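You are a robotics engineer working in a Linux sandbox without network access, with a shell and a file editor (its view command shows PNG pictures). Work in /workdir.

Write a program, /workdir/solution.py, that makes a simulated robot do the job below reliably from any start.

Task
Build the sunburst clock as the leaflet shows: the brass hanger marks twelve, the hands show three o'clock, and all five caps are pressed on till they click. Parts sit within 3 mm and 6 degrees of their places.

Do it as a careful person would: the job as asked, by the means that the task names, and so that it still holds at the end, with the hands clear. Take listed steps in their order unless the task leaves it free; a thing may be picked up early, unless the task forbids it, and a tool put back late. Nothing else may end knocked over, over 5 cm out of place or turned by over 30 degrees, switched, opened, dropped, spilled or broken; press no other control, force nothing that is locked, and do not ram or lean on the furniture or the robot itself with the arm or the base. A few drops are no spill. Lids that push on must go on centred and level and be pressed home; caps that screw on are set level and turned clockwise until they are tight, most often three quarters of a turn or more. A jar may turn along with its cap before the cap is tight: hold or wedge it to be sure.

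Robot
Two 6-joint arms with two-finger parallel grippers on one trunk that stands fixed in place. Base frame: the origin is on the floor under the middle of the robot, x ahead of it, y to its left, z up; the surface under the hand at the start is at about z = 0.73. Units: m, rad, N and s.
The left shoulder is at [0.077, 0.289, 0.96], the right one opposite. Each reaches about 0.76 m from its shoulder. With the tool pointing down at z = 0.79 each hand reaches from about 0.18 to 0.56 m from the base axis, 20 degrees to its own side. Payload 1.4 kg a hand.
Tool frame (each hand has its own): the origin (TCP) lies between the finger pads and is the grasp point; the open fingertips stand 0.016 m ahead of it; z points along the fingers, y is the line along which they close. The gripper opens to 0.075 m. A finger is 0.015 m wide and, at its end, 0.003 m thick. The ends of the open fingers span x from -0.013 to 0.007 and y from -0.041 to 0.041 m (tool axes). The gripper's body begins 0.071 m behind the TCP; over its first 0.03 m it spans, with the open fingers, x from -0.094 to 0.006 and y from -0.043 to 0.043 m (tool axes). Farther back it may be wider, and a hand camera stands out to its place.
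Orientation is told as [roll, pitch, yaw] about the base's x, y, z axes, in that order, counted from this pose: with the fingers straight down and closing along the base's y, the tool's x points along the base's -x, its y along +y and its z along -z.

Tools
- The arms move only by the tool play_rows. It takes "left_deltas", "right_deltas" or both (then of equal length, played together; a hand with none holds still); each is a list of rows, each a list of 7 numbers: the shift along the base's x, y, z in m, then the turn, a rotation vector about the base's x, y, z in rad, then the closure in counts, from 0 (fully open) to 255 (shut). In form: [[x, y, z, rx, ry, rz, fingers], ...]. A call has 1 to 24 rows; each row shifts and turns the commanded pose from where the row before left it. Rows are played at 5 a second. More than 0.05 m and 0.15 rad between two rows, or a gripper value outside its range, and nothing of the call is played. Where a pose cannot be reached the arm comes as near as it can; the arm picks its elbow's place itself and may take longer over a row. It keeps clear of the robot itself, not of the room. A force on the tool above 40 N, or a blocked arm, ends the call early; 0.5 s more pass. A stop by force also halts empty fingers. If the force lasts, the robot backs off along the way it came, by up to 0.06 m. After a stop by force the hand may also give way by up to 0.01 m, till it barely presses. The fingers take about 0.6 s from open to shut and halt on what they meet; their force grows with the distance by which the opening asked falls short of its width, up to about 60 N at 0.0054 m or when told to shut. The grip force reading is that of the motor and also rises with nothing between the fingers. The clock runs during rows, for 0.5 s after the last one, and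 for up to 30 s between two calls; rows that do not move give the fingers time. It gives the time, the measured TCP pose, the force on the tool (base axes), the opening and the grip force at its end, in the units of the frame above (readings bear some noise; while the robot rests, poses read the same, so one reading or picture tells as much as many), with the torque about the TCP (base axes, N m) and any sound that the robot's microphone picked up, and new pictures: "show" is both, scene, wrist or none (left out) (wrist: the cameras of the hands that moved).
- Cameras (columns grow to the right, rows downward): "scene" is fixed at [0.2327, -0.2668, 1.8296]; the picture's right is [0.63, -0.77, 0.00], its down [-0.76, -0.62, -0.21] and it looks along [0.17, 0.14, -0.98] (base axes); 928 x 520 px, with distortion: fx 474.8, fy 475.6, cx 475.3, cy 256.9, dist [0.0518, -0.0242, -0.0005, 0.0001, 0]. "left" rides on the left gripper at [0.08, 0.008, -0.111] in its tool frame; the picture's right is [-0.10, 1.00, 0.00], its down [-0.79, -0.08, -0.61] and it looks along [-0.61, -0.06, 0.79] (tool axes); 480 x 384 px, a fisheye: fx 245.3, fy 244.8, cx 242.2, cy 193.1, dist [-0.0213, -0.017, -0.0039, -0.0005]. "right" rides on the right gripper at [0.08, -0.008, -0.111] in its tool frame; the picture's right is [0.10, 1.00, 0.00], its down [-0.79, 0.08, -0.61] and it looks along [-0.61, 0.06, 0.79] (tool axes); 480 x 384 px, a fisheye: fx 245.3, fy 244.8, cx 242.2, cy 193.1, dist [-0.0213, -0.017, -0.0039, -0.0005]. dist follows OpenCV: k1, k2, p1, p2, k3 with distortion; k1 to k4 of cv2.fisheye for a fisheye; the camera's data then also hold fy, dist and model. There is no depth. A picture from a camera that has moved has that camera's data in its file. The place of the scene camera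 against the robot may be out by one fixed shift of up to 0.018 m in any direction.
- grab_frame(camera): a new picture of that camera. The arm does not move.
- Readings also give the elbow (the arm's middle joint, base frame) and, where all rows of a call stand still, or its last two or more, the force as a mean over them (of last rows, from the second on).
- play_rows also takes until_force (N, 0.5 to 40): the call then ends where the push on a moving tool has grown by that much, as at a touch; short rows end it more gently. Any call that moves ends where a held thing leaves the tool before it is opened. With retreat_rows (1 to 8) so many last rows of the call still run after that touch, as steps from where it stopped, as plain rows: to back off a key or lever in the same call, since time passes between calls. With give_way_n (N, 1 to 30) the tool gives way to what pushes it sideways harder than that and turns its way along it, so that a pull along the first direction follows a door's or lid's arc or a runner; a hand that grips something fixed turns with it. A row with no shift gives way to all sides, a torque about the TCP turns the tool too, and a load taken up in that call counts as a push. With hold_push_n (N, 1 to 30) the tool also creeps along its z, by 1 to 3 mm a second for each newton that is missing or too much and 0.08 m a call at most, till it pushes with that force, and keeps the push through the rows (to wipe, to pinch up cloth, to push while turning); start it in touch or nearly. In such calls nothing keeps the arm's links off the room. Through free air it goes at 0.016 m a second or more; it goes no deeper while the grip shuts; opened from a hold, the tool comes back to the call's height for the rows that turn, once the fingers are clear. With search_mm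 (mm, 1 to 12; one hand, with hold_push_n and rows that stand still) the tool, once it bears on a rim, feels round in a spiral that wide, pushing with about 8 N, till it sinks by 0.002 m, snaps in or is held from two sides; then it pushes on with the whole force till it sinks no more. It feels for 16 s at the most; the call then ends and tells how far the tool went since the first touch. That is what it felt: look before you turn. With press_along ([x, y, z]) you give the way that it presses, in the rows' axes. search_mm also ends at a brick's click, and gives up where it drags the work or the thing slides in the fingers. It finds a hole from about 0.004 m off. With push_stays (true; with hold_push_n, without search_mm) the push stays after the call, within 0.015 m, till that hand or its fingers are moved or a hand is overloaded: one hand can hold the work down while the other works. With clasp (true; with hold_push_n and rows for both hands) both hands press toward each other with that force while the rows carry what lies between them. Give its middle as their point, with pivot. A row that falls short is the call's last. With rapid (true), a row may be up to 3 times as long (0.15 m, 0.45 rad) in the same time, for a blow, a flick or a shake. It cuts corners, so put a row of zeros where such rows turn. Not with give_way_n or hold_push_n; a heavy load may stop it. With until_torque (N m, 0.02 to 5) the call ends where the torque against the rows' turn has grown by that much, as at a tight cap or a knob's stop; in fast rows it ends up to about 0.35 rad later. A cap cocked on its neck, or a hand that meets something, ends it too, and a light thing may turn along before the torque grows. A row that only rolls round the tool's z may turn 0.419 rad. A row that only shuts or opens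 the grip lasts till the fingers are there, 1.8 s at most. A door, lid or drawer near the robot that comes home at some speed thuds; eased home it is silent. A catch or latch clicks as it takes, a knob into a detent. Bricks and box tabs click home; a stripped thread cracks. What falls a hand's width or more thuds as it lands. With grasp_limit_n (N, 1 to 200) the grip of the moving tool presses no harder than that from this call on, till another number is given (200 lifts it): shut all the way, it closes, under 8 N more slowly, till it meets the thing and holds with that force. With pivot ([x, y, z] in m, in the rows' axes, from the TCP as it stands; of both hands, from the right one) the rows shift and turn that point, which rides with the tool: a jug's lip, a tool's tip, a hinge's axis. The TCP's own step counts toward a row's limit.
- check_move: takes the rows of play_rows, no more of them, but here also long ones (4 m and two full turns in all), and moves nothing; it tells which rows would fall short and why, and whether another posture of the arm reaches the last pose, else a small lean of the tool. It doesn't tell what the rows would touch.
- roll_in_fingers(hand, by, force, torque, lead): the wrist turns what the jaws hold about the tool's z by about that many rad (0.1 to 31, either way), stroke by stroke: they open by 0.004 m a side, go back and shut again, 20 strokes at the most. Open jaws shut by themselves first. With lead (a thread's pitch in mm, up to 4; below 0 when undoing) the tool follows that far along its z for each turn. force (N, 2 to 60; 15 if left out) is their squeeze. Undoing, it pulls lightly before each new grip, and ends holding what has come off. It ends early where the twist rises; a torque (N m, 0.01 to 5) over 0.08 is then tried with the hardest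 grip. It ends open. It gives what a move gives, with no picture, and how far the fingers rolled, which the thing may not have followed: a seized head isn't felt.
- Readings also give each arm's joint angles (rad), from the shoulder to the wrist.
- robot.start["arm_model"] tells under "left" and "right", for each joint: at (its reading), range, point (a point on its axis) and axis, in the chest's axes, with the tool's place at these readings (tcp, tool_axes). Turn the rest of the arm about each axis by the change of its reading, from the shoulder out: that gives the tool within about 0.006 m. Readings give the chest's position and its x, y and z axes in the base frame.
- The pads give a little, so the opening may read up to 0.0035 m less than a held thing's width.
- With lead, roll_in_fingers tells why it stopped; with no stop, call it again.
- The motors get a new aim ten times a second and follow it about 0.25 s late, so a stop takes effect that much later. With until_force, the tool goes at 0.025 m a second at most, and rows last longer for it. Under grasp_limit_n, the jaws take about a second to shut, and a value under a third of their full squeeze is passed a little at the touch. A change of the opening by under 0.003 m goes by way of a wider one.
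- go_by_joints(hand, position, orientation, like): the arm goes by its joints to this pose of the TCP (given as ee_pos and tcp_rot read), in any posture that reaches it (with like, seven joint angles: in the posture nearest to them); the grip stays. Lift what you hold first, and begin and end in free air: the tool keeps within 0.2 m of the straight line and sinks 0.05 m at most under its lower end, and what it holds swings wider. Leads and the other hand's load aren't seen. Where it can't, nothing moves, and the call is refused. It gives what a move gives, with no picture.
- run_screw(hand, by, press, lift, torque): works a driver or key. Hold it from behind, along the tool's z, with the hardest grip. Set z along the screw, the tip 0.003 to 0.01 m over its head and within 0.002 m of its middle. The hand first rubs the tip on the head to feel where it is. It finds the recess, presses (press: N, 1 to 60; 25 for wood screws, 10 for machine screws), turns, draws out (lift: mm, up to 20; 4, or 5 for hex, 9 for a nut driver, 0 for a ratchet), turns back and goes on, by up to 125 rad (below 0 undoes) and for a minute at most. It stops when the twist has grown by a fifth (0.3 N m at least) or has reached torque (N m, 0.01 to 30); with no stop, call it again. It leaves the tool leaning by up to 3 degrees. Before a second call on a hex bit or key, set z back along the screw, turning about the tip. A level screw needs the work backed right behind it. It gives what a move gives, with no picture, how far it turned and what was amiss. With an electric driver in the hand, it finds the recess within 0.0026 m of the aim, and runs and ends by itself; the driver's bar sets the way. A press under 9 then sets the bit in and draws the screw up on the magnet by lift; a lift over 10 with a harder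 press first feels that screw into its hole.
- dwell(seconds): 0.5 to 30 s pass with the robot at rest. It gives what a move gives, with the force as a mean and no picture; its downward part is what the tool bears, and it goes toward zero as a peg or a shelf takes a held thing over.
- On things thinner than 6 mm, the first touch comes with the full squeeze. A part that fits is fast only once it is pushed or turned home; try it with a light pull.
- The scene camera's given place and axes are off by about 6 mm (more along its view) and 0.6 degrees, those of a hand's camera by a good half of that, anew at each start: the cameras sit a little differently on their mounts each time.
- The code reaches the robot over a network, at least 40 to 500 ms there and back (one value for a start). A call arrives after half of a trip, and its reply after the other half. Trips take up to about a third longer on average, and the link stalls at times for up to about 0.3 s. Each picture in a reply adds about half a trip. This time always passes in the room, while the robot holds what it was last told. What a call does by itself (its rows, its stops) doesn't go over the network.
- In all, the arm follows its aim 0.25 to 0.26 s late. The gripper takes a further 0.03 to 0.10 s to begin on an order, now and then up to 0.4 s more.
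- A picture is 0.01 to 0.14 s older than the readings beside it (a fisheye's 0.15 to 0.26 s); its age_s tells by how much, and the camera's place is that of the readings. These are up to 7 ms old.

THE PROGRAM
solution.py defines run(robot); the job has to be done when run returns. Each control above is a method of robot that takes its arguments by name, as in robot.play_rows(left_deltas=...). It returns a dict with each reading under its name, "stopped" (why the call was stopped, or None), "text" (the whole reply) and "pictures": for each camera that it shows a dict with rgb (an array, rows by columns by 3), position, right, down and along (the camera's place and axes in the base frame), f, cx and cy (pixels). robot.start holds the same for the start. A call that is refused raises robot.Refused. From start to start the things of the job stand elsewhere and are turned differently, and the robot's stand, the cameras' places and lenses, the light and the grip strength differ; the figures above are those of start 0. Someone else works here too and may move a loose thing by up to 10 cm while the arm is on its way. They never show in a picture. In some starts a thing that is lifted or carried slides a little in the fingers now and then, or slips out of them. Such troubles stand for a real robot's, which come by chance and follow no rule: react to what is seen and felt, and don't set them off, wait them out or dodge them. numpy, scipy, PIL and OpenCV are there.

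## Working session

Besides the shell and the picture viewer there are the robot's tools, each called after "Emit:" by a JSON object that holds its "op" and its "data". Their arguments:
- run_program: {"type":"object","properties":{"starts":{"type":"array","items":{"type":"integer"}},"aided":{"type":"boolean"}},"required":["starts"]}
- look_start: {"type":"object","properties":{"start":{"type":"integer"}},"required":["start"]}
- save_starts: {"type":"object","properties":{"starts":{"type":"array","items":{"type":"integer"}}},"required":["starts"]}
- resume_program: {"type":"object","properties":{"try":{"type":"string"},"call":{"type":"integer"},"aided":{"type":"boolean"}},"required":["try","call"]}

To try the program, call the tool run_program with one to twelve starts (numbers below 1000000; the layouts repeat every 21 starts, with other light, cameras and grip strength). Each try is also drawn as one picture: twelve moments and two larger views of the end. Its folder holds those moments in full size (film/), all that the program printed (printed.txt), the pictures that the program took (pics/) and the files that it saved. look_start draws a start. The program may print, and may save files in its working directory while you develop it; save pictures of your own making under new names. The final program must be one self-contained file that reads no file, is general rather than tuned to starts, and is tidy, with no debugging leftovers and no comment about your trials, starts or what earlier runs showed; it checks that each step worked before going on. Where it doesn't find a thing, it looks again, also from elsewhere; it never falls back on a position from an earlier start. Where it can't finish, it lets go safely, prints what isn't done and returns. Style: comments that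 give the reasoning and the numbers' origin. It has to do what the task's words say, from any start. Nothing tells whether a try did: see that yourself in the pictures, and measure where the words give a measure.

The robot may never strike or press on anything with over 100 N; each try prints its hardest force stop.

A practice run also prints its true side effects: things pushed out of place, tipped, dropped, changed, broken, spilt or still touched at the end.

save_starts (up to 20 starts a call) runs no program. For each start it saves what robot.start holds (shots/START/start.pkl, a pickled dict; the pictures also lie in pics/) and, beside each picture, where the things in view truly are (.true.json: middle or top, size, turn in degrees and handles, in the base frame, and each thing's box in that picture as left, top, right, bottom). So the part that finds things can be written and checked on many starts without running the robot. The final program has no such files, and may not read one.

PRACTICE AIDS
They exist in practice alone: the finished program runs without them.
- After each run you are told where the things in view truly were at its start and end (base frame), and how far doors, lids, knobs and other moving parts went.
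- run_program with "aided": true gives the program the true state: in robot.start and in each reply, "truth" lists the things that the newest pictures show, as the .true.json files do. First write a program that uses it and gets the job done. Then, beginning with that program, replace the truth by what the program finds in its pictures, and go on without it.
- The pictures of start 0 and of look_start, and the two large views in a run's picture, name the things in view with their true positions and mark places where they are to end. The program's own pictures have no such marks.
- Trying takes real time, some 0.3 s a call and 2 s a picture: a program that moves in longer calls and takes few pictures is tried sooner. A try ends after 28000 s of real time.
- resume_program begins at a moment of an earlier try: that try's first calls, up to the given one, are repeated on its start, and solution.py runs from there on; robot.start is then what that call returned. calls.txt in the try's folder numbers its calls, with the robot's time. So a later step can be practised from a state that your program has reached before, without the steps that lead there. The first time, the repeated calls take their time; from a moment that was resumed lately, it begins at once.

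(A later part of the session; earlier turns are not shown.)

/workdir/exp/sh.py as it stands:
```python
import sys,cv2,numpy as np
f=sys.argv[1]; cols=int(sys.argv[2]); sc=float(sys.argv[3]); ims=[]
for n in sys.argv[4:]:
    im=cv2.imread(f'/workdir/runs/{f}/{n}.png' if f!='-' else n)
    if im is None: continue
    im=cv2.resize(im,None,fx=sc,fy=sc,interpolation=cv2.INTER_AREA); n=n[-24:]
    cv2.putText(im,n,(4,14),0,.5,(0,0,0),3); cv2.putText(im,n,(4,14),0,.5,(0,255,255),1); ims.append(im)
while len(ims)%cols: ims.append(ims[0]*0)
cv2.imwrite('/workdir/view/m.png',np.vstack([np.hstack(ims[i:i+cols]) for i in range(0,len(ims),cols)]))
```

```bash
cd /workdir; cat src/60_arm.py
```

```text
# ---------------------------------------------------------------- moving an arm

FULL_WIDTH = 75 * MM
TIP = shift(MM, 0, FINGER_TIP)  # the middle of the fingertips in the tool's frame


class Trouble(Exception):
    """A step didn't work; the job goes on from a fresh look."""


class Arm:
    """One arm. Poses are true ones, as far as the calibration knows them; `q` are joint angles as read."""

    # A joint only starts once its command leads it by this much, so every move is commanded that much further.
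    STICTION = np.array([0.25, 0.8, 0.5, 0.35, 0.3, 0.4]) * DEG
    # Half the play between each motor, where the angle is read, and its link.
    BACKLASH = np.array([0.165, 0.03, 0.02, 0.04, 0.06, 0.03]) * DEG
    STIFFNESS = np.array([75, 75, 70, 12, 9, 9])  # N m / rad, from pressing on the board

    def __init__(self, robot, side):
        self.robot, self.side = robot, side
        self.chain = Chain(robot.start, side)
        self.q, self.snapped = None, False
        self.take(robot.start)
        picture = robot.start["pictures"][side]
        camera = shift(*picture["position"])
        camera[:3, :3] = Rotation.from_matrix(np.c_[picture["right"], picture["down"], picture["along"]]).as_matrix()
        self.calibration = Calibration(self.chain, inverse(self.reading) @ camera)
        self.command, self.strain, self.closure, self.white = None, np.zeros(6), 0, 1
        self.forget_place()

    def forget_place(self):
        self.correction = np.eye(4)  # what the last picture adds to the calibration near this place
        self.leads = np.outer((-1, 1), self.STICTION)  # backwards and forwards; they change with the posture

    def take(self, reply):
        roll, pitch, yaw = reply[self.side + "_tcp_rot"]
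        self.reading = shift(*reply[self.side + "_ee_pos"]) @ rz(yaw) @ ry(pitch) @ rx(roll) @ DOWN
        motors = self.chain.joints(self.reading)
        self.q = motors if self.q is None else np.clip(self.q, motors - self.BACKLASH, motors + self.BACKLASH)
        self.width = reply[self.side + "_width"]
        self.reply = reply
        # A cap snaps as it goes home and pops as it comes off.
        sounds = str(reply.get("heard"))
        home, off = max(sounds.rfind("snap"), sounds.rfind("click")), sounds.rfind("pop")
        self.snapped = self.snapped if home == off else home > off

    @property
    def pose(self):
        return self.correction @ self.calibration.tool(self.q)

    def joints(self, T):
        return self.calibration.joints(inverse(self.correction) @ T)

    def play(self, rows, **options):
        """Plays steps of the commanded pose with the present closure."""
        # A row may be 0.05 m and 0.15 rad long at most.
        pieces = (np.maximum(norm(rows[:, :3]) / 0.049, norm(rows[:, 3:]) / 0.149) + 1).astype(int)
        # The robot keeps four decimals of a row; what is rounded off goes into the next one, or the command would drift.
        rows = np.diff(np.cumsum(np.repeat(rows / pieces[:, None], pieces, 0), 0).round(4), axis=0, prepend=0)
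        rows = np.c_[rows, np.full(len(rows), self.closure)]
        for first in range(0, len(rows), 24):
            self.take(self.robot.play_rows(**{self.side + "_deltas": rows[first:first + 24].tolist()}, **options))
            if self.reply["stopped"] or "out of reach" in self.reply["text"]:
                self.command, self.strain = None, np.zeros(6)
                raise Trouble(f"the {self.side} arm stopped: {self.reply['stopped'] or 'out of reach'}")
            for row in rows[first:first + 24] if self.command is not None else ():
                self.command = nudge(self.command, row[:6])

    def regain_command(self):
        """After a stop the commanded pose is unknown; a move by joints to where the tool is sets it anew."""
        if self.command is None:
            self.command = self.reading
            turn = Rotation.from_matrix((self.reading @ inverse(DOWN))[:3, :3]).as_euler("xyz")
            with suppress(self.robot.Refused):
                self.take(self.robot.go_by_joints(hand=self.side, position=self.reading[:3, 3].tolist(), orientation=turn.tolist(),
                                                  like=list(self.reply[self.side + "_joint angles"])))

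    def commands_along(self, path, speed):
        """Joint commands that carry the joints along a dense path, easing in and out, with the lead that stiction needs."""
        poses = self.chain.pose(path)
        steps = difference(poses[1:], poses[:-1])
        # A radian counts as 0.2 m, which makes the row's two limits come at about the same speed.
        length = np.r_[0, np.cumsum(np.maximum(norm(steps[:, :3]), 0.2 * norm(steps[:, 3:])) + 1e-9)]
        count = int(np.ceil(5 * length[-1] / speed)) + (2 if length[-1] > 4 * MM else 0)
        pace = np.minimum(np.minimum(np.arange(count) + 1, count - np.arange(count)), 3)
        places = length[-1] * np.cumsum(pace) / pace.sum()
        now, before = (np.stack([np.interp(at, length, joint) for joint in path.T], -1) for at in (places, places - 0.02))
        return now + self.lead(np.clip((now - before) / (0.04 * DEG), -1, 1))

    def lead(self, way):
        """How far each joint's command has to be ahead of its link to go backwards (-1), stay (0) or go forwards (1)."""
        return self.leads.mean(0) + way * ((self.leads[1] - self.leads[0]) / 2 + self.BACKLASH)

    def send(self, commands):
        poses = np.concatenate([[self.reading if self.command is None else self.command], self.chain.pose(commands)])
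        self.play(difference(poses[1:], poses[:-1]))

    def follow(self, *paths, speed=0.14):
        """Goes along joint paths, one after the other."""
        commands = np.vstack([self.commands_along(path, speed) for path in paths])
        self.send(np.vstack([commands, commands[-1]]))

    def jacobian(self, q):
        """The fingertips' shift and turn per radian, a row for each joint."""
        return difference(self.calibration.tool(q + 1e-6 * np.eye(6)) @ TIP, self.calibration.tool(q) @ TIP) * 1e6

    def line(self, start, end):
        """The joint path on which the fingertips go straight."""
        step = difference(end @ TIP, start @ TIP)
        return self.joints(np.array([nudge(start @ TIP, part * step) for part in np.linspace(0, 1, 16)]) @ inverse(TIP))

    def move(self, target, speed=0.06, force=(0, 0, 0)):
        """Goes straight to a pose. To push with a force there, each joint is commanded on by its torque over its stiffness."""
        path = self.line(self.pose, target)
        before, self.strain = self.strain, self.jacobian(path[-1])[:, :3] @ force / self.STIFFNESS
        self.follow(path + np.linspace(before, self.strain, len(path)), speed=speed)

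    def miss(self, target):
        return difference(target @ TIP, self.pose @ TIP)[:3]

    def step(self, target, in_free_air=True):
        """A move of millimetres. Each joint that moves lands about 0.1 degrees off, so as few are moved as will do,
        with a degree of turn counted like a millimetre. In free air their leads are learnt from where they land."""
        weights = np.repeat([1 / MM, 1 / DEG], 3)
        jacobian, error = self.jacobian(self.q) * weights, difference(target @ TIP, self.pose @ TIP) * weights
        chosen = np.array(list(product((0, 1), repeat=6)))[1:]
        turns = chosen * (np.linalg.pinv(jacobian.T * chosen[:, None]) @ error)
        turn = turns[np.argmin(norm(turns @ jacobian - error) ** 2 + chosen @ (0.1 * DEG * norm(jacobian)) ** 2)]
        if abs(turn).max() > 4 * DEG:
            return self.move(target, 0.04)
        way, aim, motors = np.sign(turn), self.q + turn, self.chain.joints(self.reading)
        first = motors + self.lead(way) - way * (self.BACKLASH + 0.15 * DEG)
        last = np.where(way, aim + self.lead(way), first)
        self.strain = np.zeros(6)
        # At the end the leads are taken back, so that the joints rest in the middle of their stiction.
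        self.send(np.vstack([np.linspace(first, last, 4), last, last, last - self.lead(way) + self.lead(0) + way * self.BACKLASH]))
        if in_free_air:
            stuck = abs(self.chain.joints(self.reading) - motors) < 0.05 * DEG
            short = np.where(stuck, way * np.maximum(abs(turn), 0.15 * DEG), 0.5 * (aim - self.q)).clip(-0.25 * DEG, 0.25 * DEG)
            self.leads += short * abs(way) * (0.7 + 0.3 * np.outer((-1, 1), way))
            self.leads = self.leads.clip(*(np.outer((-1, 1), self.STICTION) + limit * DEG for limit in (-0.6, 0.6)))

    def settle(self, target, across, up, tries=4):
        """Steps on till the fingertips are near enough across and in height."""
        for left in range(tries, -1, -1):
            miss = self.miss(target)
            trace("      miss", miss * 1e3)  #DBG
            if norm(miss[:2]) < across and abs(miss[2]) < up:
                return True
            if left:
                self.step(target)
        return False

    def raised(self, T, z):
        """The pose T lifted to the height z, and drawn towards the shoulder as far as the arm's reach asks."""
        inward = np.arange(0, 0.15, 0.003)[:, None] * unit(self.chain.root[:2] - T[:2, 3])
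        poses = shift(*inward.T, max(z - T[2, 3], 0)) @ T
        return poses[np.argmax(np.minimum(self.chain.margin(self.joints(poses)), 0.015))]

    def open(self, width):
        closure = round(255 * (1 - min(width / FULL_WIDTH, 1)))
        if closure != self.closure:
            self.closure = closure
            self.play(np.zeros((1, 6)))

    def grip(self, force):
        # The leads are taken back first, or the joints would creep on by millimetres as the fingers shake them.
        self.send(self.chain.joints(self.reading)[None] + self.lead(0))
        self.closure = 255
        self.play(np.zeros((2, 6)), grasp_limit_n=force)

    def photograph(self):
        view = View(self.robot.grab_frame(camera=self.side)["pictures"][self.side], self.q, self.width)
        view.mask_gripper(self.calibration.mount)
        self.calibration.predict(view)
        view.white = self.white
        return view
```

```bash
cd /workdir; python3 exp/sh.py - 4 0.55 runs/020_start4/s/{0138,0149,0156,0164,0168,0181,0194,0198}_seen.jpg; cp view/m.png view/a.png; sed -n '/^138|/,/^146|/p;/^168|/,/^178|/p;/^198|/,/^208|/p' runs/020_start4/log.txt | cut -c1-150
```

```text
138|307     look 0.76 29 [-0.3 -0.5  0.5 -0.1  0.  -0.1]
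138|307    seen padauk wedge 0.83 [-1.5  0.6  1.2 -0.3  0.3 -0.2]
138|307       miss [-1.5  1.3  5.7]
139|310       miss [1.8 0.8 9.8]
140|312       miss [-3.   1.5 -3.1]
141|314       miss [-1.2  0.5  1.2]
143|319    gripped 0.0 [-5.9  2.5 -2. ]
143|319 TROUBLE the fingers missed the padauk wedge
146|323     look 0.86 30 [-0.5 -0.2 -0.2  0.   0.  -0.1]
168|372     look 0.83 30 [-0.2 -0.4  0.3  0.  -0.  -0.1]
168|372    seen padauk wedge 0.81 [-0.8  1.3  0.1 -0.2  1.  -0.1]
168|372       miss [-0.8  0.5 -2.3]
169|374       miss [-3.7  1.4  1.2]
170|377       miss [-1.6  1.5 -0.6]
171|379       miss [-3.9  1.5 -4.7]
172|381       miss [-4.4  1.6 -4.3]
173|383       miss [-2.6  0.8  2.2]
175|388    gripped 0.0 [-6.2  1.7 -3.1]
175|388 TROUBLE the fingers missed the padauk wedge
178|392     look 0.82 32 [-0.4 -0.1 -0.4  0.1  0.  -0.1]
198|435     look 0.78 32 [ 0.1 -0.4  0.6 -0.  -0.1 -0.1]
198|435    seen padauk wedge 0.7 [ 0.8  0.8 -0.5  0.6 -0.6 -0. ]
198|435       miss [-1.1  2.1 -5. ]
199|438       miss [-3.6  2.3 -2.7]
200|439       miss [1.5 0.9 9.2]
201|441       miss [-1.5  1.2  1.1]
202|443       miss [-4.1  1.7 -5.2]
203|446       miss [-3.9  1.5 -2.7]
204|447       miss [-3.6  0.8  2.2]
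205|450       miss [-4.2  0.7 -3.4]
205|450 TROUBLE the fingers didn't get down beside the padauk wedge
208|453     look 0.82 33 [-0.2 -0.1 -0.2  0.  -0.  -0.1]
```

View /workdir/view/a.png

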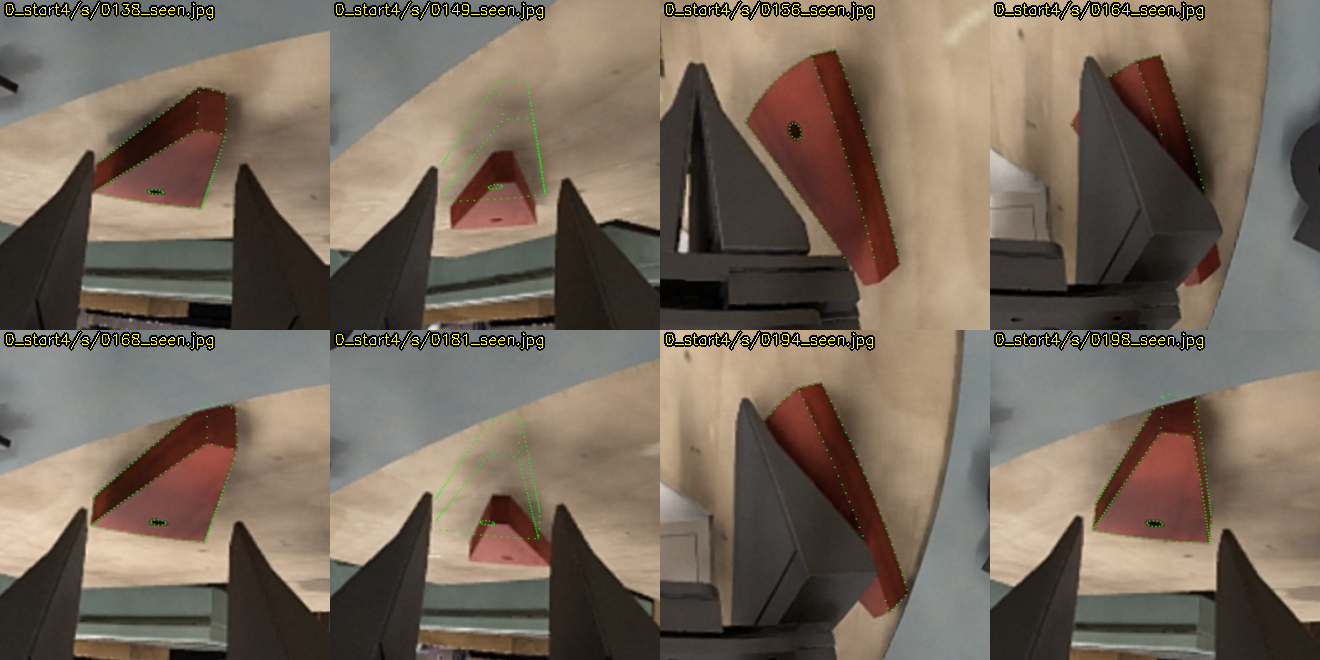

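View /workdir/runs/020_start4/film/10_379s.png

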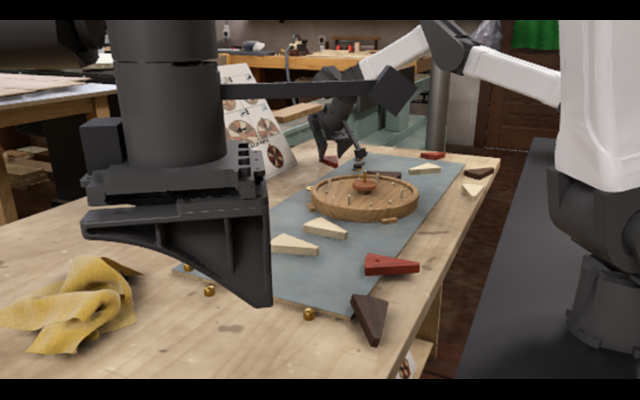

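```bash
cd /workdir; for s in 3; do echo "=== $s"; grep -E "PICK|FIT|LAY|try|seat|pressed|TROUBLE|gripped|slot|drop|SHOVE|behind|FAR|DONE|down" runs/020_start$s/log.txt | cut -c1-150; done; echo; grep -E "PICK|FIT|LAY|TROUBLE|SHOVE|DONE|seen" runs/020_start9/log.txt | cut -c1-130 | head -40
```

```text
=== 3
46|87 PICK padauk wedge [ 377.5 -401.7  745.9] right cost 0.91 direct fine lean 0.0 turn 0.0 w 43.0 57.0
56|118    gripped 43.5 [1.3 0.1 0.5]
58|120 FIT padauk wedge at 3 0.38
73|152    try sunk -0.88 [ 0.3  1.9 19.2  0.2 -0.3 -0.1] [-8.2, -1.0, 3.2]
85|175    try sunk 0.77 [-0.2 -0.  17.5  0.2  0.  -0. ] [-1.2, -0.4, -0.3]
89|182    try sunk 5.76 [-0.6 -0.3 12.5 -0.2 -0.   0. ] [-0.8, -0.9, -1.5]
90|183    down [-0.5  0.2  1.9 -0.   0.1  0.1]
94|188    seat 0.68 [-0.3  0.3 -0.3  0.4 -0.4  0. ]
94|188 DONE padauk wedge at 3 [-0.3  0.3 -0.3  0.4 -0.4  0. ]
94|188 PICK padauk wedge [ 501.9 -423.6  745.1] right cost 0.85 direct fine lean 7.0 turn 0.0 w 43.0 57.0
103|210    gripped 41.6 [-0.6  0.5 -1.2]
105|212 FIT padauk wedge at 9 0.83
112|229    try sunk 6.6 [ 0.6 -0.1 11.7 -0.2 -0.6  0. ] [4.1, 2.4, -0.4]
113|231    down [ 0.2  0.8 -0.1  0.1 -0.1 -0.2]
117|236    seat 0.64 [-0.3  0.5 -1.   0.9 -0.3 -0.3]
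117|236 DONE padauk wedge at 9 [-0.3  0.5 -1.   0.9 -0.3 -0.3]
117|236 PICK padauk wedge [287.3 108.4 737.5] right cost 1.08 direct fine lean 15.0 turn 0.0 w 43.0 57.0
128|258    gripped 40.2 [0.8 2.1 0.7]
130|260 FIT padauk wedge at 12 0.66
136|274    try sunk 6.88 [ 0.6 -0.3 11.4  0.3  0.3 -0.2] [2.6, 1.5, -0.3]
137|275    down [ 0.7 -0.9 -0.8  0.1 -0.1  0.1]
141|280    seat 0.73 [ 0.1 -0.4 -0.4  0.2 -0.6  0.1]
141|280 DONE padauk wedge at 12 [ 0.1 -0.4 -0.4  0.2 -0.6  0.1]
141|280 PICK padauk wedge [ 299.  -223.9  741. ] right cost 4.82  fine lean 15.0 turn 0.0 w 43.0 57.0
148|294    gripped 40.0 [2.5 0.5 0.2]
150|296 LAY padauk wedge [ 400. -400.  739.] cost 1.63 onward 0.62 spare 51.57
156|308 PICK padauk wedge [ 396.2 -400.4  745.5] right cost 0.62 direct fine lean 0.0 turn 0.0 w 43.0 57.0
165|329    gripped 42.9 [-0.   0.2 -0.4]
167|331 FIT padauk wedge at 6 0.58
175|350    try sunk 7.08 [ 0.4  0.4 11.2 -0.1 -0.4 -0.2] [-5.1, -1.1, 0.0]
176|353    down [-0.   0.1 -0.4  0.  -0.3 -0. ]
180|357    seat 0.67 [ 0.4 -0.2 -0.8 -0.2 -1.4 -0.1]
180|357 DONE padauk wedge at 6 [ 0.4 -0.2 -0.8 -0.2 -1.4 -0.1]
180|357 PICK cap [408.9 -36.8 744.8] right cost 0.61 direct fine lean 0.0 turn 60.0 w 13.0 27.0
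191|382    gripped 13.8 [-0.6 -0.8 -1.7]
193|384 FIT cap at 6 0.34
198|396    try sunk 0.2 [-0.3 -0.1  4.5  0.4  0.4 -0. ] [-3.9, -1.7, 4.1]
207|411    try sunk 1.68 [ 0.2  0.5  3.   0.2 -0.1 -0.1] [-1.1, -0.2, 1.7]
208|413    pressed 10 [ 1.8 -0.4  5.7] [-1.2, 0.1, 9.8] True
212|419 DONE cap at 6 [  0.   0.   0.   0.   0. 165.]
212|419 PICK cap [293.  245.7 736. ] left cost 4.65  fine lean 0.0 turn -90.0 w 13.0 27.0
224|448    gripped 13.8 [-0.7 -0.1 -1.2]
226|450 LAY cap [380.  40. 739.] cost 1.81 onward 0.79 spare 43.93
232|461 PICK cap [378.9  40.1 744.9] right cost 1.04 direct fine lean 0.0 turn 15.0 w 13.0 27.0
243|489    gripped 14.0 [-0.6  0.  -1.1]
245|490 FIT cap at 3 0.34
249|500    try sunk -0.77 [-2.2 -0.1  5.5 -0.6  0.8  0.3] [-1.7, -0.6, 2.1]
262|524    try sunk 3.82 [ 1.2  0.5  0.9  0.1  0.  -0.1] [3.6, -1.0, -0.2]
263|526    pressed 10 [0.2 1.3 3.6] [0.7, 0.1, 10.2] True
267|533 DONE cap at 3 [ 0.  0.  0.  0.  0. 60.]
267|533 PICK cap [538.   23.9 744.7] right cost 5.02   lean 22.0 turn -30.0 w 13.0 27.0
275|549    gripped 13.8 [ 1.8  0.2 -0.5]
277|551 LAY cap [400. -20. 739.] cost 1.57 onward 0.77 spare 44.51
283|562 PICK cap [399.4 -21.2 744.9] right cost 0.72 direct fine lean 0.0 turn -60.0 w 13.0 27.0
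286|566 PICK cap [399.5 -20.1 744.3] right cost 0.71 direct fine lean 0.0 turn 60.0 w 13.0 27.0
292|577    gripped 13.8 [-0.4 -1.  -0.2]
294|579 FIT cap at 9 0.38
298|588    try sunk -0.67 [ 0.8  0.8  5.4  0.1 -0.4  0. ] [-6.4, -5.0, 2.2]
306|602    try sunk 1.88 [-0.   0.1  2.8 -0.1 -0.5  0.1] [2.3, 2.5, 2.5]
307|605    pressed 10 [ 2.6 -0.4  6.6] [-2.2, 0.0, 11.8] True
311|612 DONE cap at 9 [  0.   0.   0.  -0.  -0. -90.]
311|612 PICK cap [656.7 152.2 735.9] left cost 6.34   lean 40.0 turn 15.0 w 13.0 27.0
316|627 PICK cap [645.3  29.3 736.2] left cost 8.07   lean 41.03 turn 0.0 w 13.0 27.0
320|635 PICK lying cap [641.1  30.4 738.4] right cost 14.22   lean 41.03 turn -70.0 w 13.05 27.05
325|649 SHOVE lying cap [653.6 154.  735.4] left risk inf gain 14.08 [-2.9 29.9  0. ] 11.0 lean 30.0 0.9
331|665 PICK lying cap [653.4 150.5 737.2] left cost 11.54   lean 41.03 turn 20.0 w 14.84 21.84
334|672 PICK cap [654.9 152.6 737. ] left cost 5.9   lean 34.0 turn 15.0 w 13.0 27.0
343|690    gripped 13.8 [-0.4  0.4 -0.8]
345|692 LAY cap [420.   0. 739.] cost 2.16 onward 1.08 spare 50.31
351|704 PICK cap [420.5   0.3 744.9] right cost 1.37 direct fine lean 7.0 turn -15.0 w 13.0 27.0
355|718 PICK cap [420.6  -0.1 743.9] right cost 1.06 direct fine lean 7.0 turn 45.0 w 13.0 27.0
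361|729    gripped 14.0 [ 0.3  1.1 -0.1]
363|731 FIT cap at 12 0.63
367|741    try sunk 1.43 [ 1.5  2.   3.3  0.5 -0.7  0. ] [-9.2, -3.7, 0.5]
383|770    try sunk 2.9 [-0.7 -0.4  1.8  0.7  0.4  0.1] [0.2, 0.6, 0.6]
384|772    pressed 10 [ 1.9 -0.6  4.8] [1.8, -0.9, 10.5] True
388|779 DONE cap at 12 [  0.   0.   0.   0.   0. -15.]
388|779 PICK rosette [ 655.3 -300.   733.3] right cost 2.37 direct fine lean 28.0 turn 0.0 w 49.0 63.0
397|798    gripped 48.6 [ 0.8  0.3 -0.3]
399|800 FIT rosette on the arbor 0.31
405|814    try sunk 4.54 [ 2.   0.4 29.9 -0.6  0.  -0.1] [1.2, -0.9, 0.4]
406|816    down [ 2.5 -0.4  0.3  0.  -0.3  0.3]
410|821    seat 0.64 [ 0.2 -0.2  0.8 -0.6 -0.1  0. ]
410|821 DONE rosette on the arbor [ 0.2 -0.2  0.8 -0.6 -0.1  0. ]
410|821 PICK hour hand [ 564.5 -407.   750.7] right cost 1.29 direct fine lean 7.0 turn 0.0 w 22.0 36.0
418|839    gripped 21.3 [-1.5 -0.1 -0.1]
420|841 FIT hour hand on the arbor 0.37
432|867    try sunk 2.32 [-0.4  0.6 22.1  0.2  0.  -0.2] [1.4, 1.5, -0.3]
445|892    try sunk 5.87 [ 0.   0.6 18.5  0.4  0.4 -0. ] [-3.7, -0.8, -0.1]
446|894    down [-0.1  0.5  1.5  0.4 -0.1 -0.1]
450|899    seat 0.68 [ 0.1 -0.   1.2  0.5  0.5  0. ]
450|899 DONE hour hand on the arbor [ 0.1 -0.   1.2  0.5  0.5  0. ]
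450|899 PICK minute hand [ 596.3 -499.1  749.9] right cost 2.93 direct fine lean 28.0 turn -30.0 w 22.59 36.59
456|913 PICK minute hand [ 596.  -499.   750.4] right cost 2.96 direct fine lean 28.0 turn -30.0 w 22.59 36.59
460|919 PICK minute hand [ 598.8 -500.9  746.5] right cost 3.02 direct fine lean 28.0 turn -30.0 w 22.59 36.59
464|926 PICK minute hand [ 596.1 -498.8  750.3] right cost 2.95 direct fine lean 28.0 turn -30.0 w 22.59 36.59
468|932 PICK minute hand [ 596.2 -499.1  750.2] right cost 2.95 direct fine lean 28.0 turn -30.0 w 22.59 36.59
472|939 PICK minute hand [ 596.2 -499.1  750.3] right cost 2.94 direct fine lean 28.0 turn -30.0 w 22.59 36.59
476|945 PICK minute hand [ 596.1 -499.1  750.4] right cost 2.9 direct fine lean 28.0 turn -30.0 w 22.59 36.59
480|952 PICK minute hand [ 596.  -499.   750.5] right cost 2.93 direct fine lean 28.0 turn -30.0 w 22.59 36.59
484|958 PICK minute hand [ 596.  -499.1  750.4] right cost 2.88 direct fine lean 28.0 turn -30.0 w 22.59 36.59
488|964 PICK minute hand [ 598.6 -501.   746.5] right cost 3.03 direct fine lean 28.0 turn -30.0 w 22.59 36.59
492|971 PICK minute hand [ 596.  -499.   750.4] right cost 2.98 direct fine lean 28.0 turn -30.0 w 22.59 36.59
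494|974 PICK minute hand [ 599.6 -504.4  747. ] right cost 3.05 direct fine lean 28.0 turn -30.0 w 22.59 36.59
498|981 PICK minute hand [ 596.2 -499.1  750.3] right cost 2.97 direct fine lean 28.0 turn -30.0 w 22.59 36.59
502|987 PICK minute hand [ 596.1 -499.1  750.3] right cost 2.93 direct fine lean 28.0 turn -30.0 w 22.59 36.59
506|994 PICK minute hand [ 596.  -499.   750.4] right cost 2.95 direct fine lean 28.0 turn -30.0 w 22.59 36.59
510|1000 PICK minute hand [ 596.1 -499.2  750.3] right cost 2.94 direct fine lean 28.0 turn -30.0 w 22.59 36.59

46|76 PICK cap [408.5 283.5 735.3] left cost 4.28  fine lean 0.0 turn 75.0 w 13.0 27.0
49|87    seen cap 0.76 [ 0.  -0.3  0.3  0.4  0.4 -0. ]
56|97 LAY cap [360. -60. 739.] cost 2.29 onward 0.62 spare 26.56
63|109 PICK cap [358.2 -58.3 744.9] right cost 0.9 direct fine lean 0.0 turn 30.0 w 13.0 27.0
68|122    seen cap 0.79 [ 0.7  0.6 -0.1  0.3 -0.   0. ]
74|130 FIT cap at 6 0.3
90|156 DONE cap at 6 [  0.   0.   0.   0.   0. -60.]
90|156 PICK cap [514.4  49.1 744.7] left cost 5.0   lean 22.0 turn 30.0 w 13.0 27.0
95|169    seen cap 0.8 [ 0.2 -0.2  0.4 -0.5 -0.1 -0. ]
101|177 LAY cap [360. -60. 739.] cost 1.91 onward 0.69 spare 26.56
107|187 PICK cap [360.4 -60.3 744.9] right cost 0.94 direct fine lean 0.0 turn 30.0 w 13.0 27.0
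112|200    seen cap 0.78 [ 0.5  2.2 -0.4  0.1 -0.3 60. ]
112|200 PICK cap [360.9 -58.2 744.5] right cost 0.64 direct fine lean 0.0 turn 75.0 w 13.0 27.0
114|204    seen cap 0.76 [-0.1 -0.1  0.3 -0.1  0.8  0. ]
119|209 FIT cap at 3 0.37
136|239 DONE cap at 3 [ 0.  0.  0.  0.  0. 75.]
136|239 PICK cap [652.2 -74.3 735.3] right cost 8.98   lean 35.27 turn 15.0 w 13.0 27.0
140|248    seen cap 0.34 [-3.  -0.5  2.6 -0.5 -1.8 -0. ]
140|248 PICK lying cap [656.3  81.  737.9] left cost 11.19   lean 41.03 turn 20.0 w 14.84 28.84
144|260    seen cap 0.83 [  4.5  -0.4  -0.5   0.4   0.3 148. ]
144|260 PICK cap [660.4  80.5 735.9] left cost 6.54   lean 40.0 turn 0.0 w 13.0 27.0
147|264    seen cap 0.64 [ 1.5  1.  -0.8  0.4  0.3  0. ]
153|272 LAY cap [360. -60. 739.] cost 2.33 onward 10.0 spare 26.74
159|283 PICK cap [358.8 -58.7 744.9] right cost 1.05 direct fine lean 0.0 turn 0.0 w 13.0 27.0
163|295    seen cap 0.76 [ 0.3  3.6 -0.3  0.2 -0.4 90. ]
163|295 PICK cap [359.1 -55.1 744.6] right cost 0.75 direct fine lean 0.0 turn -90.0 w 13.0 27.0
165|297    seen cap 0.79 [ 0.2  0.   0.2 -0.   0.2  0. ]
171|305 FIT cap at 9 0.51
230|397 DONE cap at 9 [  0.   0.   0.   0.   0. -60.]
230|397 SHOVE cap [632.7 -74.  740.5] right risk inf gain 11.12 [  9.5 -23.1   0. ] 11.0 lean 30.0 0.83
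234|402    seen cap 0.18 [-1.1 -1.6 -0.5  0.4  7.   0.2]
234|402 PICK upturned cap [438.7 -98.6 765.8] right cost 5.89  fine lean 40.0 turn -60.0 w 13.0 20.0
237|409    seen upturned cap 0.22 [-1.5  0.1  2.2  1.5  0.7 -0. ]
239|412 PICK cap [651.  -72.5 735.6] right cost 9.0   lean 35.27 turn 15.0 w 13.0 27.0
243|420    seen cap 0.34 [-1.6 -0.6  2.   0.3 -1.2 -0. ]
251|441 TROUBLE the cap is out of reach
254|445 SHOVE lying cap [661.4 -71.9 736.1] right risk inf gain 12.36 [-13.2  -7.    0. ] 11.0 lean 40.0 1.4
258|452    seen cap 0.69 [   4.1   -0.6    1.4    0.4    0.1 -163. ]
258|452 PICK cap [665.2 -72.4 736.1] right cost 8.25   lean 41.03 turn 15.0 w 13.0 27.0
262|461    seen cap 0.74 [-2.3  3.3  1.4 -0.7 -0.8  0. ]
```

```bash
cd /workdir; cat src/50_world.py
```

```text
# ---------------------------------------------------------------- the table top as a map

CELL = 2 * MM
MAP_CORNER = np.array([0.12, -0.88])
MAP = np.stack(np.mgrid[:380, :660], -1) * CELL + MAP_CORNER  # the middle of each cell


def cells(points):
    index = np.clip(((points[..., :2] - MAP_CORNER) / CELL + 0.5).astype(int), 0, np.array(MAP.shape[:2]) - 1)
    return index[..., 0], index[..., 1]


def window(points, margin):
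    """The part of the map round some points."""
    low, high = cells(points.min(0) - margin), cells(points.max(0) + margin)
    return slice(low[0], high[0] + 1), slice(low[1], high[1] + 1)


def disc(radius):
    return cv2.getStructuringElement(cv2.MORPH_ELLIPSE, (2 * round(radius / CELL) + 1,) * 2)


def paint(heights, shape, pose):
    """Raises a map of heights to the top of a shape."""
    area = window(apply(pose, np.vstack(shape.solids)), CELL)
    top = shape.moved(pose).top(MAP[area].reshape(-1, 2))
    heights[area] = np.maximum(heights[area], top.reshape(heights[area].shape))


def resting_poses(kind, pose, heights):
    """How a part can lie near a place: on the facet of the ground's hull that is under its middle.

    Close to a step the middle may be on either side, so the facets 8 mm round it count as well.
    """
    level = shift(*pose[:2, 3]) @ rz(heading(pose))
    ground = np.c_[kind.footprint, heights[cells(apply(level, at_height(kind.footprint, 0)))]]
    planes = ConvexHull(np.vstack([ground, np.r_[kind.middle, 0]])).equations
    planes = planes[planes[:, 2] > 0.5]
    poses = []
    for point in kind.middle + np.vstack([(0, 0), circle(min(8 * MM, kind.radius / 3), 6)]) if len(planes) else []:
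        z = -(planes[:, :2] @ point + planes[:, 3]) / planes[:, 2]
        normal, along = planes[z.argmin(), :3], np.cross((0, 1, 0), planes[z.argmin(), :3])
        tilted = shift(*point, z.min())
        tilted[:3, :3] = np.c_[unit(along), np.cross(normal, unit(along)), normal]
        tilted = level @ tilted @ shift(*-point)
        if all(norm(tilted[:3, 2] - other[:3, 2]) > 3 * DEG for other in poses):
            poses.append(tilted)
    return poses


# ---------------------------------------------------------------- finding things

# Tints and their spread, as those of the kinds; shadows spread the brightness.
SURROUNDINGS = {"board": ((0, 0, -0.1), (0.035, 0.03, 0.3)), "table": ((0.17, -0.19, 0.08), (0.03, 0.035, 0.2)),
                "base": ((0.24, -0.30, 0), (0.04, 0.05, 0.3)), "paper": ((0.06, -0.03, 0.2), (0.035, 0.04, 0.2)),
                "gleam": ((0.2, -0.75, 0.1), (0.05, 0.12, 0.25))}


def likeness(colours):
    """For colours relative to the board's, the probability of each kind's tint and of each of the surroundings."""
    level = np.log(np.maximum(colours, 0) + 0.03).astype(np.float32)
    tint = np.stack([level[..., 0] - level[..., 1], level[..., 2] - level[..., 1], level[..., 1] - 0.03])
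    density = {}
    for name, (mean, sigma) in {**SURROUNDINGS, **{kind: kind.tint for kind in KINDS if kind is not MINUTE_HAND}}.items():
        distance = sum(((part - m) / s) ** 2 for part, m, s in zip(tint, mean, sigma))
        density[name] = (1 + distance / 6) ** -4.5 * float(1e-4 / np.prod(sigma))
    total = sum(density.values()) + 2e-4
    density[MINUTE_HAND] = density[HOUR_HAND]
    density[CAP] = density[CAP] + density.pop("gleam")
    return {name: value / total for name, value in density.items()}


def mosaic(views, heights):
    """The colours on a surface as seen from above, each cell mostly from the view that is nearest and steepest."""
    colours, total = np.zeros(MAP.shape[:2] + (3,), np.float32), np.full(MAP.shape[:2], 1e-9, np.float32)
    for view in views:
        area = window(view.pose[None, :3, 3], 0.42)
        points = np.dstack([MAP[area], heights[area]])
        sight, pixels = view.pose[:3, 3] - points, view.project(points)
        steepness = sight[..., 2] / norm(sight)
        weight = view.shows(pixels) * (steepness > 0.45) * steepness ** 8 / norm(sight) ** 4
        colours[area] += weight[..., None] * view.colours(pixels) / view.white
        total[area] += weight
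    return colours / total[..., None], total > 1e-6


def match_outline(kind, share, allowed, least=0.27):
    """Level poses at which a map of a kind's likeness is high inside the kind's outline and low just outside."""
    hints = (cv2.blur(share, (3, 3) if kind.radius < 0.02 else (5, 5)) > least) & allowed
    count, labels = cv2.connectedComponents(cv2.dilate(hints.astype(np.uint8), disc(8 * MM)))
    half = int(kind.radius / CELL) + 5
    turns = [0.0] if kind.is_round else np.arange(0, 360, 10) * DEG
    templates = []
    for turn in turns:
        inside = np.zeros((2 * half + 1,) * 2, np.float32)
        inside[tuple(((kind.footprint - kind.middle) @ rz(turn)[:2, :2].T / CELL + half).round().astype(int).T)] = 1
        ring = cv2.dilate(inside, disc(8 * MM)) - cv2.dilate(inside, disc(2 * MM))
        templates.append(inside / inside.sum() - ring / ring.sum())
    found = []
    for label in range(1, count):
        blob = labels == label
        if (hints & blob).sum() * CELL ** 2 < 0.2 * len(kind.footprint) * (1.5 * MM) ** 2:
            continue
        area = window(MAP[blob], kind.radius / 2)
        scores = np.array([cv2.filter2D(share[area], -1, template, borderType=cv2.BORDER_REPLICATE)
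                           for template in templates]) * (blob & allowed)[area]
        while scores.max() > least:
            turn, i, j = np.unravel_index(scores.argmax(), scores.shape)
            found.append((scores.max(), shift(*MAP[area][i, j]) @ rz(turns[turn]) @ shift(*-kind.middle)))
            scores[:, norm(MAP[area] - MAP[area][i, j]) < max(0.55 * kind.radius, 11 * MM)] = 0
    return found


def outline_of(mask, smallest):
    """The convex hull of the largest patch of a mask, once everything thinner than `smallest` is gone."""
    opened = cv2.morphologyEx(mask.astype(np.uint8), cv2.MORPH_OPEN, disc(smallest / 2))
    count, labels, sizes, _ = cv2.connectedComponentsWithStats(cv2.dilate(opened, disc(smallest)))
    hull = np.zeros(mask.shape, np.uint8)
    if count > 1:
        patch = (labels == 1 + sizes[1:, cv2.CC_STAT_AREA].argmax()) * opened
        cv2.fillConvexPoly(hull, cv2.convexHull(cv2.findNonZero(patch)), 1)
    return hull > 0


# The upturned cap's model has faint inner edges, so it scores lower where it is right; a lying one is rare.
POSTURE_BONUS = {CAP: 0.13, UPTURNED_CAP: 0.19, LYING_CAP: 0.0}


class Part:
    def __init__(self, kind, pose, quality=1.0):
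        self.kind, self.pose, self.quality = kind, pose, quality
        self.fitted, self.snapped, self.moves, self.tried = False, False, 0, []

    @property
    def middle(self):
        return apply(self.pose, np.r_[self.kind.middle, self.kind.height / 2])

    def overlap(self, other):
        """The share of this part's volume that another part claims too."""
        inner = apply(inverse(other.pose) @ self.pose, self.kind.tops[::3] * (1, 1, 0.5))
        return ((other.kind.shape.top(inner[:, :2]) > inner[:, 2]) & (inner[:, 2] > -MM)).mean()


class World:
    """What is known of the table top: the fixed things as a map of heights, and the parts."""

    def __init__(self, board):
        self.board = self.clock = board
        self.parts, self.seats = [], []
        local = apply(inverse(board), at_height(MAP.reshape(-1, 2), 0)).reshape(MAP.shape[:2] + (3,))
        self.board_depth, self.base_distance = board_depth(local), norm(local[..., :2])
        self.ground = np.where(self.board_depth > 0, BOARD_TOP, TABLE)
        for radius, height in ((BASE_RADIUS, RIM_TOP), (101.1 * MM, FLOOR)):
            self.ground[self.base_distance < radius] = BOARD_TOP + height
        self.fixed, self.in_play = self.ground.copy(), np.ones(MAP.shape[:2], bool)
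        self.landmarks = board_shape() + base_shape()

    def white(self, views):
        """The board's colour as one camera sees it; all tints are relative to it."""
        colours, seen = mosaic(views, self.ground)
        return np.median(colours[seen & (self.board_depth > 0.01) & (self.base_distance > 0.14)], 0)

    def learn_surroundings(self, views):
        """Finds the table's outline, the leaflet, the cloth, and the hanger that marks twelve."""
        colours, seen = mosaic(views, self.ground)
        share = {name: value * seen for name, value in likeness(colours).items()}
        table = outline_of((share["table"] + share[MAPLE] > 0.5) | (self.board_depth > 0), 0.03)
        leaflet = outline_of((share["paper"] > 0.7) & (MAP[..., 0] > self.board[0, 3] + 0.2), 0.012)
        # The cloth has the colour of brass, but is wider than any cap.
        yellow = cv2.morphologyEx((share[CAP] > 0.4).astype(np.uint8), cv2.MORPH_CLOSE, disc(2 * MM))
        cloth = cv2.morphologyEx(cv2.morphologyEx(yellow, cv2.MORPH_OPEN, disc(10 * MM)), cv2.MORPH_CLOSE, disc(0.04)) > 0
        # The leaflet leans back by 32 degrees from its foot; 1.8 is a little steeper. Cleats ring the base.
        self.fixed += np.minimum(1.8 * CELL * np.cumsum(leaflet, 0), 0.26) + 0.01 * leaflet + 0.03 * cloth
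        self.fixed[(self.base_distance > BASE_RADIUS) & (self.base_distance < 0.128)] = BOARD_TOP + 0.011
        turns = np.arange(360) * DEG
        spots = at_height(circle(4 * MM, 8) + (0.122, 0), 0)
        brass = [share[CAP][cells(apply(self.board @ rz(turn), spots))].sum() for turn in turns]
        turn = turns[np.convolve(np.tile(brass, 3), np.hanning(13), "same")[360:720].argmax()]
        # The hanger tells the hour, and the pins tell the angle.
        pins, prior = pins_shape(), spread([0.7 * MM] * 3, [0.1 * DEG] * 2, 3 * DEG)
        fits = [fit_edges(view, pins, self.board @ rz(turn), prior, [(self.landmarks, self.board)]) for view in views]
        best = sorted(fits, key=lambda fit: -fit.support * fit.count)[:5]
        self.clock = self.board @ rz(turn + np.median([heading(inverse(self.board @ rz(turn)) @ fit.pose) for fit in best]))
        self.landmarks += pins.moved(inverse(self.board) @ self.clock)
        for thing in [base_shape()] + [prism(circle(2.5 * MM, 8), FLOOR, SHORT_PIN if hour % 3 else TALL_PIN)
                                       .moved(hour_frame(hour) @ shift(PIN_CIRCLE)) for hour in range(12)]:
            paint(self.fixed, thing, self.clock)
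        hanger = norm(MAP - apply(self.clock, np.array([0.123, 0, 0]))[:2]) < 0.016
        self.in_play = table & ~leaflet & ~cloth & ~hanger & (self.board_depth > -0.3)

    def heights(self, without=()):
        heights = self.fixed.copy()
        for part in self.parts:
            if part not in without:
                paint(heights, part.kind.shape, part.pose)
        return heights

    def blockers(self, point, without=()):
        """What may hide something at a point."""
        return [(part.kind.shape, part.pose) for part in self.parts if part not in without
                and norm(part.middle - point) < 0.14] + [(self.landmarks, self.board)]

    def clearest(self, views, kind, pose):
        """The views, the best for seeing a part first."""
        def worth(view):
            outline = apply(pose, at_height(kind.footprint[::7], kind.height))
            sight = view.pose[:3, 3] - pose[:3, 3]
            return view.shows(view.project(outline)).mean() ** 3 * sight[2] / norm(sight) ** 3
        return sorted(views, key=worth, reverse=True)

    def locate(self, kind, pose, view, sigma, without=()):
        """The part of a kind that lies near a pose, with a quality from 0 to 1: its edges' support, if its tint is right.
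        Seen at a slant a top may gleam in any colour, so the tint counts little for a part that is known already."""
        ground = self.ground if self.base_distance[cells(pose[:3, 3])] > 0.16 else self.heights(without)
        blockers = self.blockers(pose[:3, 3], without)
        for sigma in (sigma, 1.5 * MM):
            prior = spread([sigma] * 2, 1.2 * MM, [1.5 * DEG] * 2, 1e-4 if kind.is_round else sigma / kind.radius)
            poses = resting_poses(kind, pose, ground)
            poses += [shift(z=BLOCK) @ lying for lying in poses if kind in HANDS]
            # On its pin a part lies lower than the map of heights allows; that is likelier than lying askew on top.
            seated = [shift(*seat[:3, 3]) @ rz(heading(pose)) for other, seat in self.seats
                      if other is kind is not CAP and norm(seat[:2, 3] - pose[:2, 3]) < 8 * MM]
            fits = [fit_edges(view, kind.shape, lying, prior, blockers) for lying in seated + poses] + [Fit(pose, prior, 0.0, 0)]
            fit = fits[np.argmax([fit.support + 0.1 * (n < len(seated)) for n, fit in enumerate(fits)])]
            pose = fit.pose
        known = any(part in self.parts for part in without)
        return Part(kind, pose, fit.support * np.clip((self.tinted(kind, pose, view) or 0) / 0.5, 0.8 * known, 1))

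    def relocate(self, part, view):
        """A known part as a close view shows it. Its place is searched more widely, and a cap is tried in every posture."""
        centre = shift(*part.middle[:2], part.pose[2, 3])
        found = [self.locate(part.kind, part.pose, view, 2.5 * MM, [part])]
        if 0.15 < found[0].quality < 0.62:
            found += [self.locate(part.kind, shift(*step) @ part.pose, view, 2.5 * MM, [part]) for step in circle(5 * MM, 5)]
        best = max(found, key=lambda seen: seen.quality)
        if part.kind.upright is CAP and best.quality > 0.4:
            centre[:2, 3] = best.middle[:2]
            others = [(kind, turn) for kind in CAP.postures for turn in ([0] if kind.is_round else np.arange(8) * np.pi / 4)]
            found = [self.locate(kind, centre @ rz(turn), view, 1.5 * MM, [part]) for kind, turn in others]
            trace("   postures", best.middle * 1e3, np.array([best.quality * 100] + [seen.quality * 100 for seen in found]))  #DBG
            best = max([best] + found, key=lambda seen: seen.quality + max(POSTURE_BONUS[seen.kind], 0.2 * (seen.kind is part.kind is LYING_CAP)))
        return best

    def forget_moved(self, view, blockers):
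        """Drops the loose parts whose places are plainly empty in a view."""
        eye = view.pose[:3, 3]
        for part in [part for part in self.parts if not part.fitted]:
            sight = eye - part.middle
            if norm(sight) < 0.3 and sight[2] > 0.6 * norm(sight) and part.kind.upright is not CAP:
                share = self.tinted(part.kind, part.pose, view, 0.9)
                hidden = any(shape.hides(apply(inverse(place), eye), apply(inverse(place), part.middle[None]))[0]
                             for shape, place in blockers + self.blockers(part.middle, [part]))
                if share is not None and share < 0.15 and not hidden and self.locate(part.kind, part.pose, view, 2.5 * MM, [part]).quality < 0.4:
                    trace("   gone", part.kind.name, part.middle * 1e3)  #DBG
                    self.parts.remove(part)

    def tinted(self, kind, pose, view, least=0.4):
        """The share of a part's top that has the right tint, or None if too little of it is in the picture."""
        pixels = view.project(apply(pose, kind.tops[::3]))
        shown = view.shows(pixels)
        if shown.mean() < least:
            return None
        share = likeness(view.colours(pixels[shown]) / view.white)
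        # In bright light maple is as pale as table or paper.
        return (share[kind.upright] + (share["table"] + share["paper"]) * (kind is MAPLE)).mean()

    def missing(self, kind):
        return kind.count - sum(part.kind.upright is kind for part in self.parts)

    def search(self, views, least):
        """Adds the parts that aren't known yet, as far as these views show them with the least quality."""
        surface = self.ground.copy()
        for part in self.parts:
            if part.fitted:
                paint(surface, part.kind.shape, part.pose)
        colours, seen = mosaic(views, surface + 0.01)
        share = likeness(colours)
        # Maple is told from the table by being brighter than its surroundings.
        brighter = cv2.morphologyEx(np.log(np.maximum(colours[..., 2], 0.03)), cv2.MORPH_TOPHAT, disc(24 * MM))
        share[MAPLE] = (share[MAPLE] + share["table"] + share["paper"]) * np.clip(brighter / 0.25 - 0.2, 0, 1)
        # Highlights and reflections eat into a cap's brass.
        share[CAP] = np.maximum(share[CAP], 0.7 * cv2.dilate(share[CAP], disc(2 * MM)))
        found = []
        for kind in filter(self.missing, KINDS):
            taken = np.zeros(surface.shape)
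            for part in self.parts:
                if part.kind.tint is kind.tint:
                    paint(taken, part.kind.shape, part.pose)
            open_ground = seen & self.in_play & (cv2.dilate(taken, disc(2 * MM)) == 0)
            matches = match_outline(kind, share[kind].astype(np.float32), open_ground)
            for _, pose in sorted(matches, key=lambda match: -match[0])[:self.missing(kind) + 4]:
                trace("   match", kind.name, pose[:2, 3] * 1e3, _)  #DBG
                pose[2, 3] = surface[cells(pose[:3, 3])]
                parts = [self.relocate(Part(kind, pose), view) for view in self.clearest(views, kind, pose)[:2]]
                parts[0].quality = np.mean([part.quality for part in parts])
                found.append(parts[0])
        for part in sorted(found, key=lambda part: -part.quality):
            clash = max((max(part.overlap(other), other.overlap(part)) for other in self.parts
                         if norm(other.middle - part.middle) < 0.1), default=0)
            trace("   found", part.kind.name, part.middle * 1e3, round(part.quality, 2), round(clash, 2))  #DBG
            if part.quality > least and clash < 0.3 and self.missing(part.kind.upright):
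                self.parts.append(part)
```

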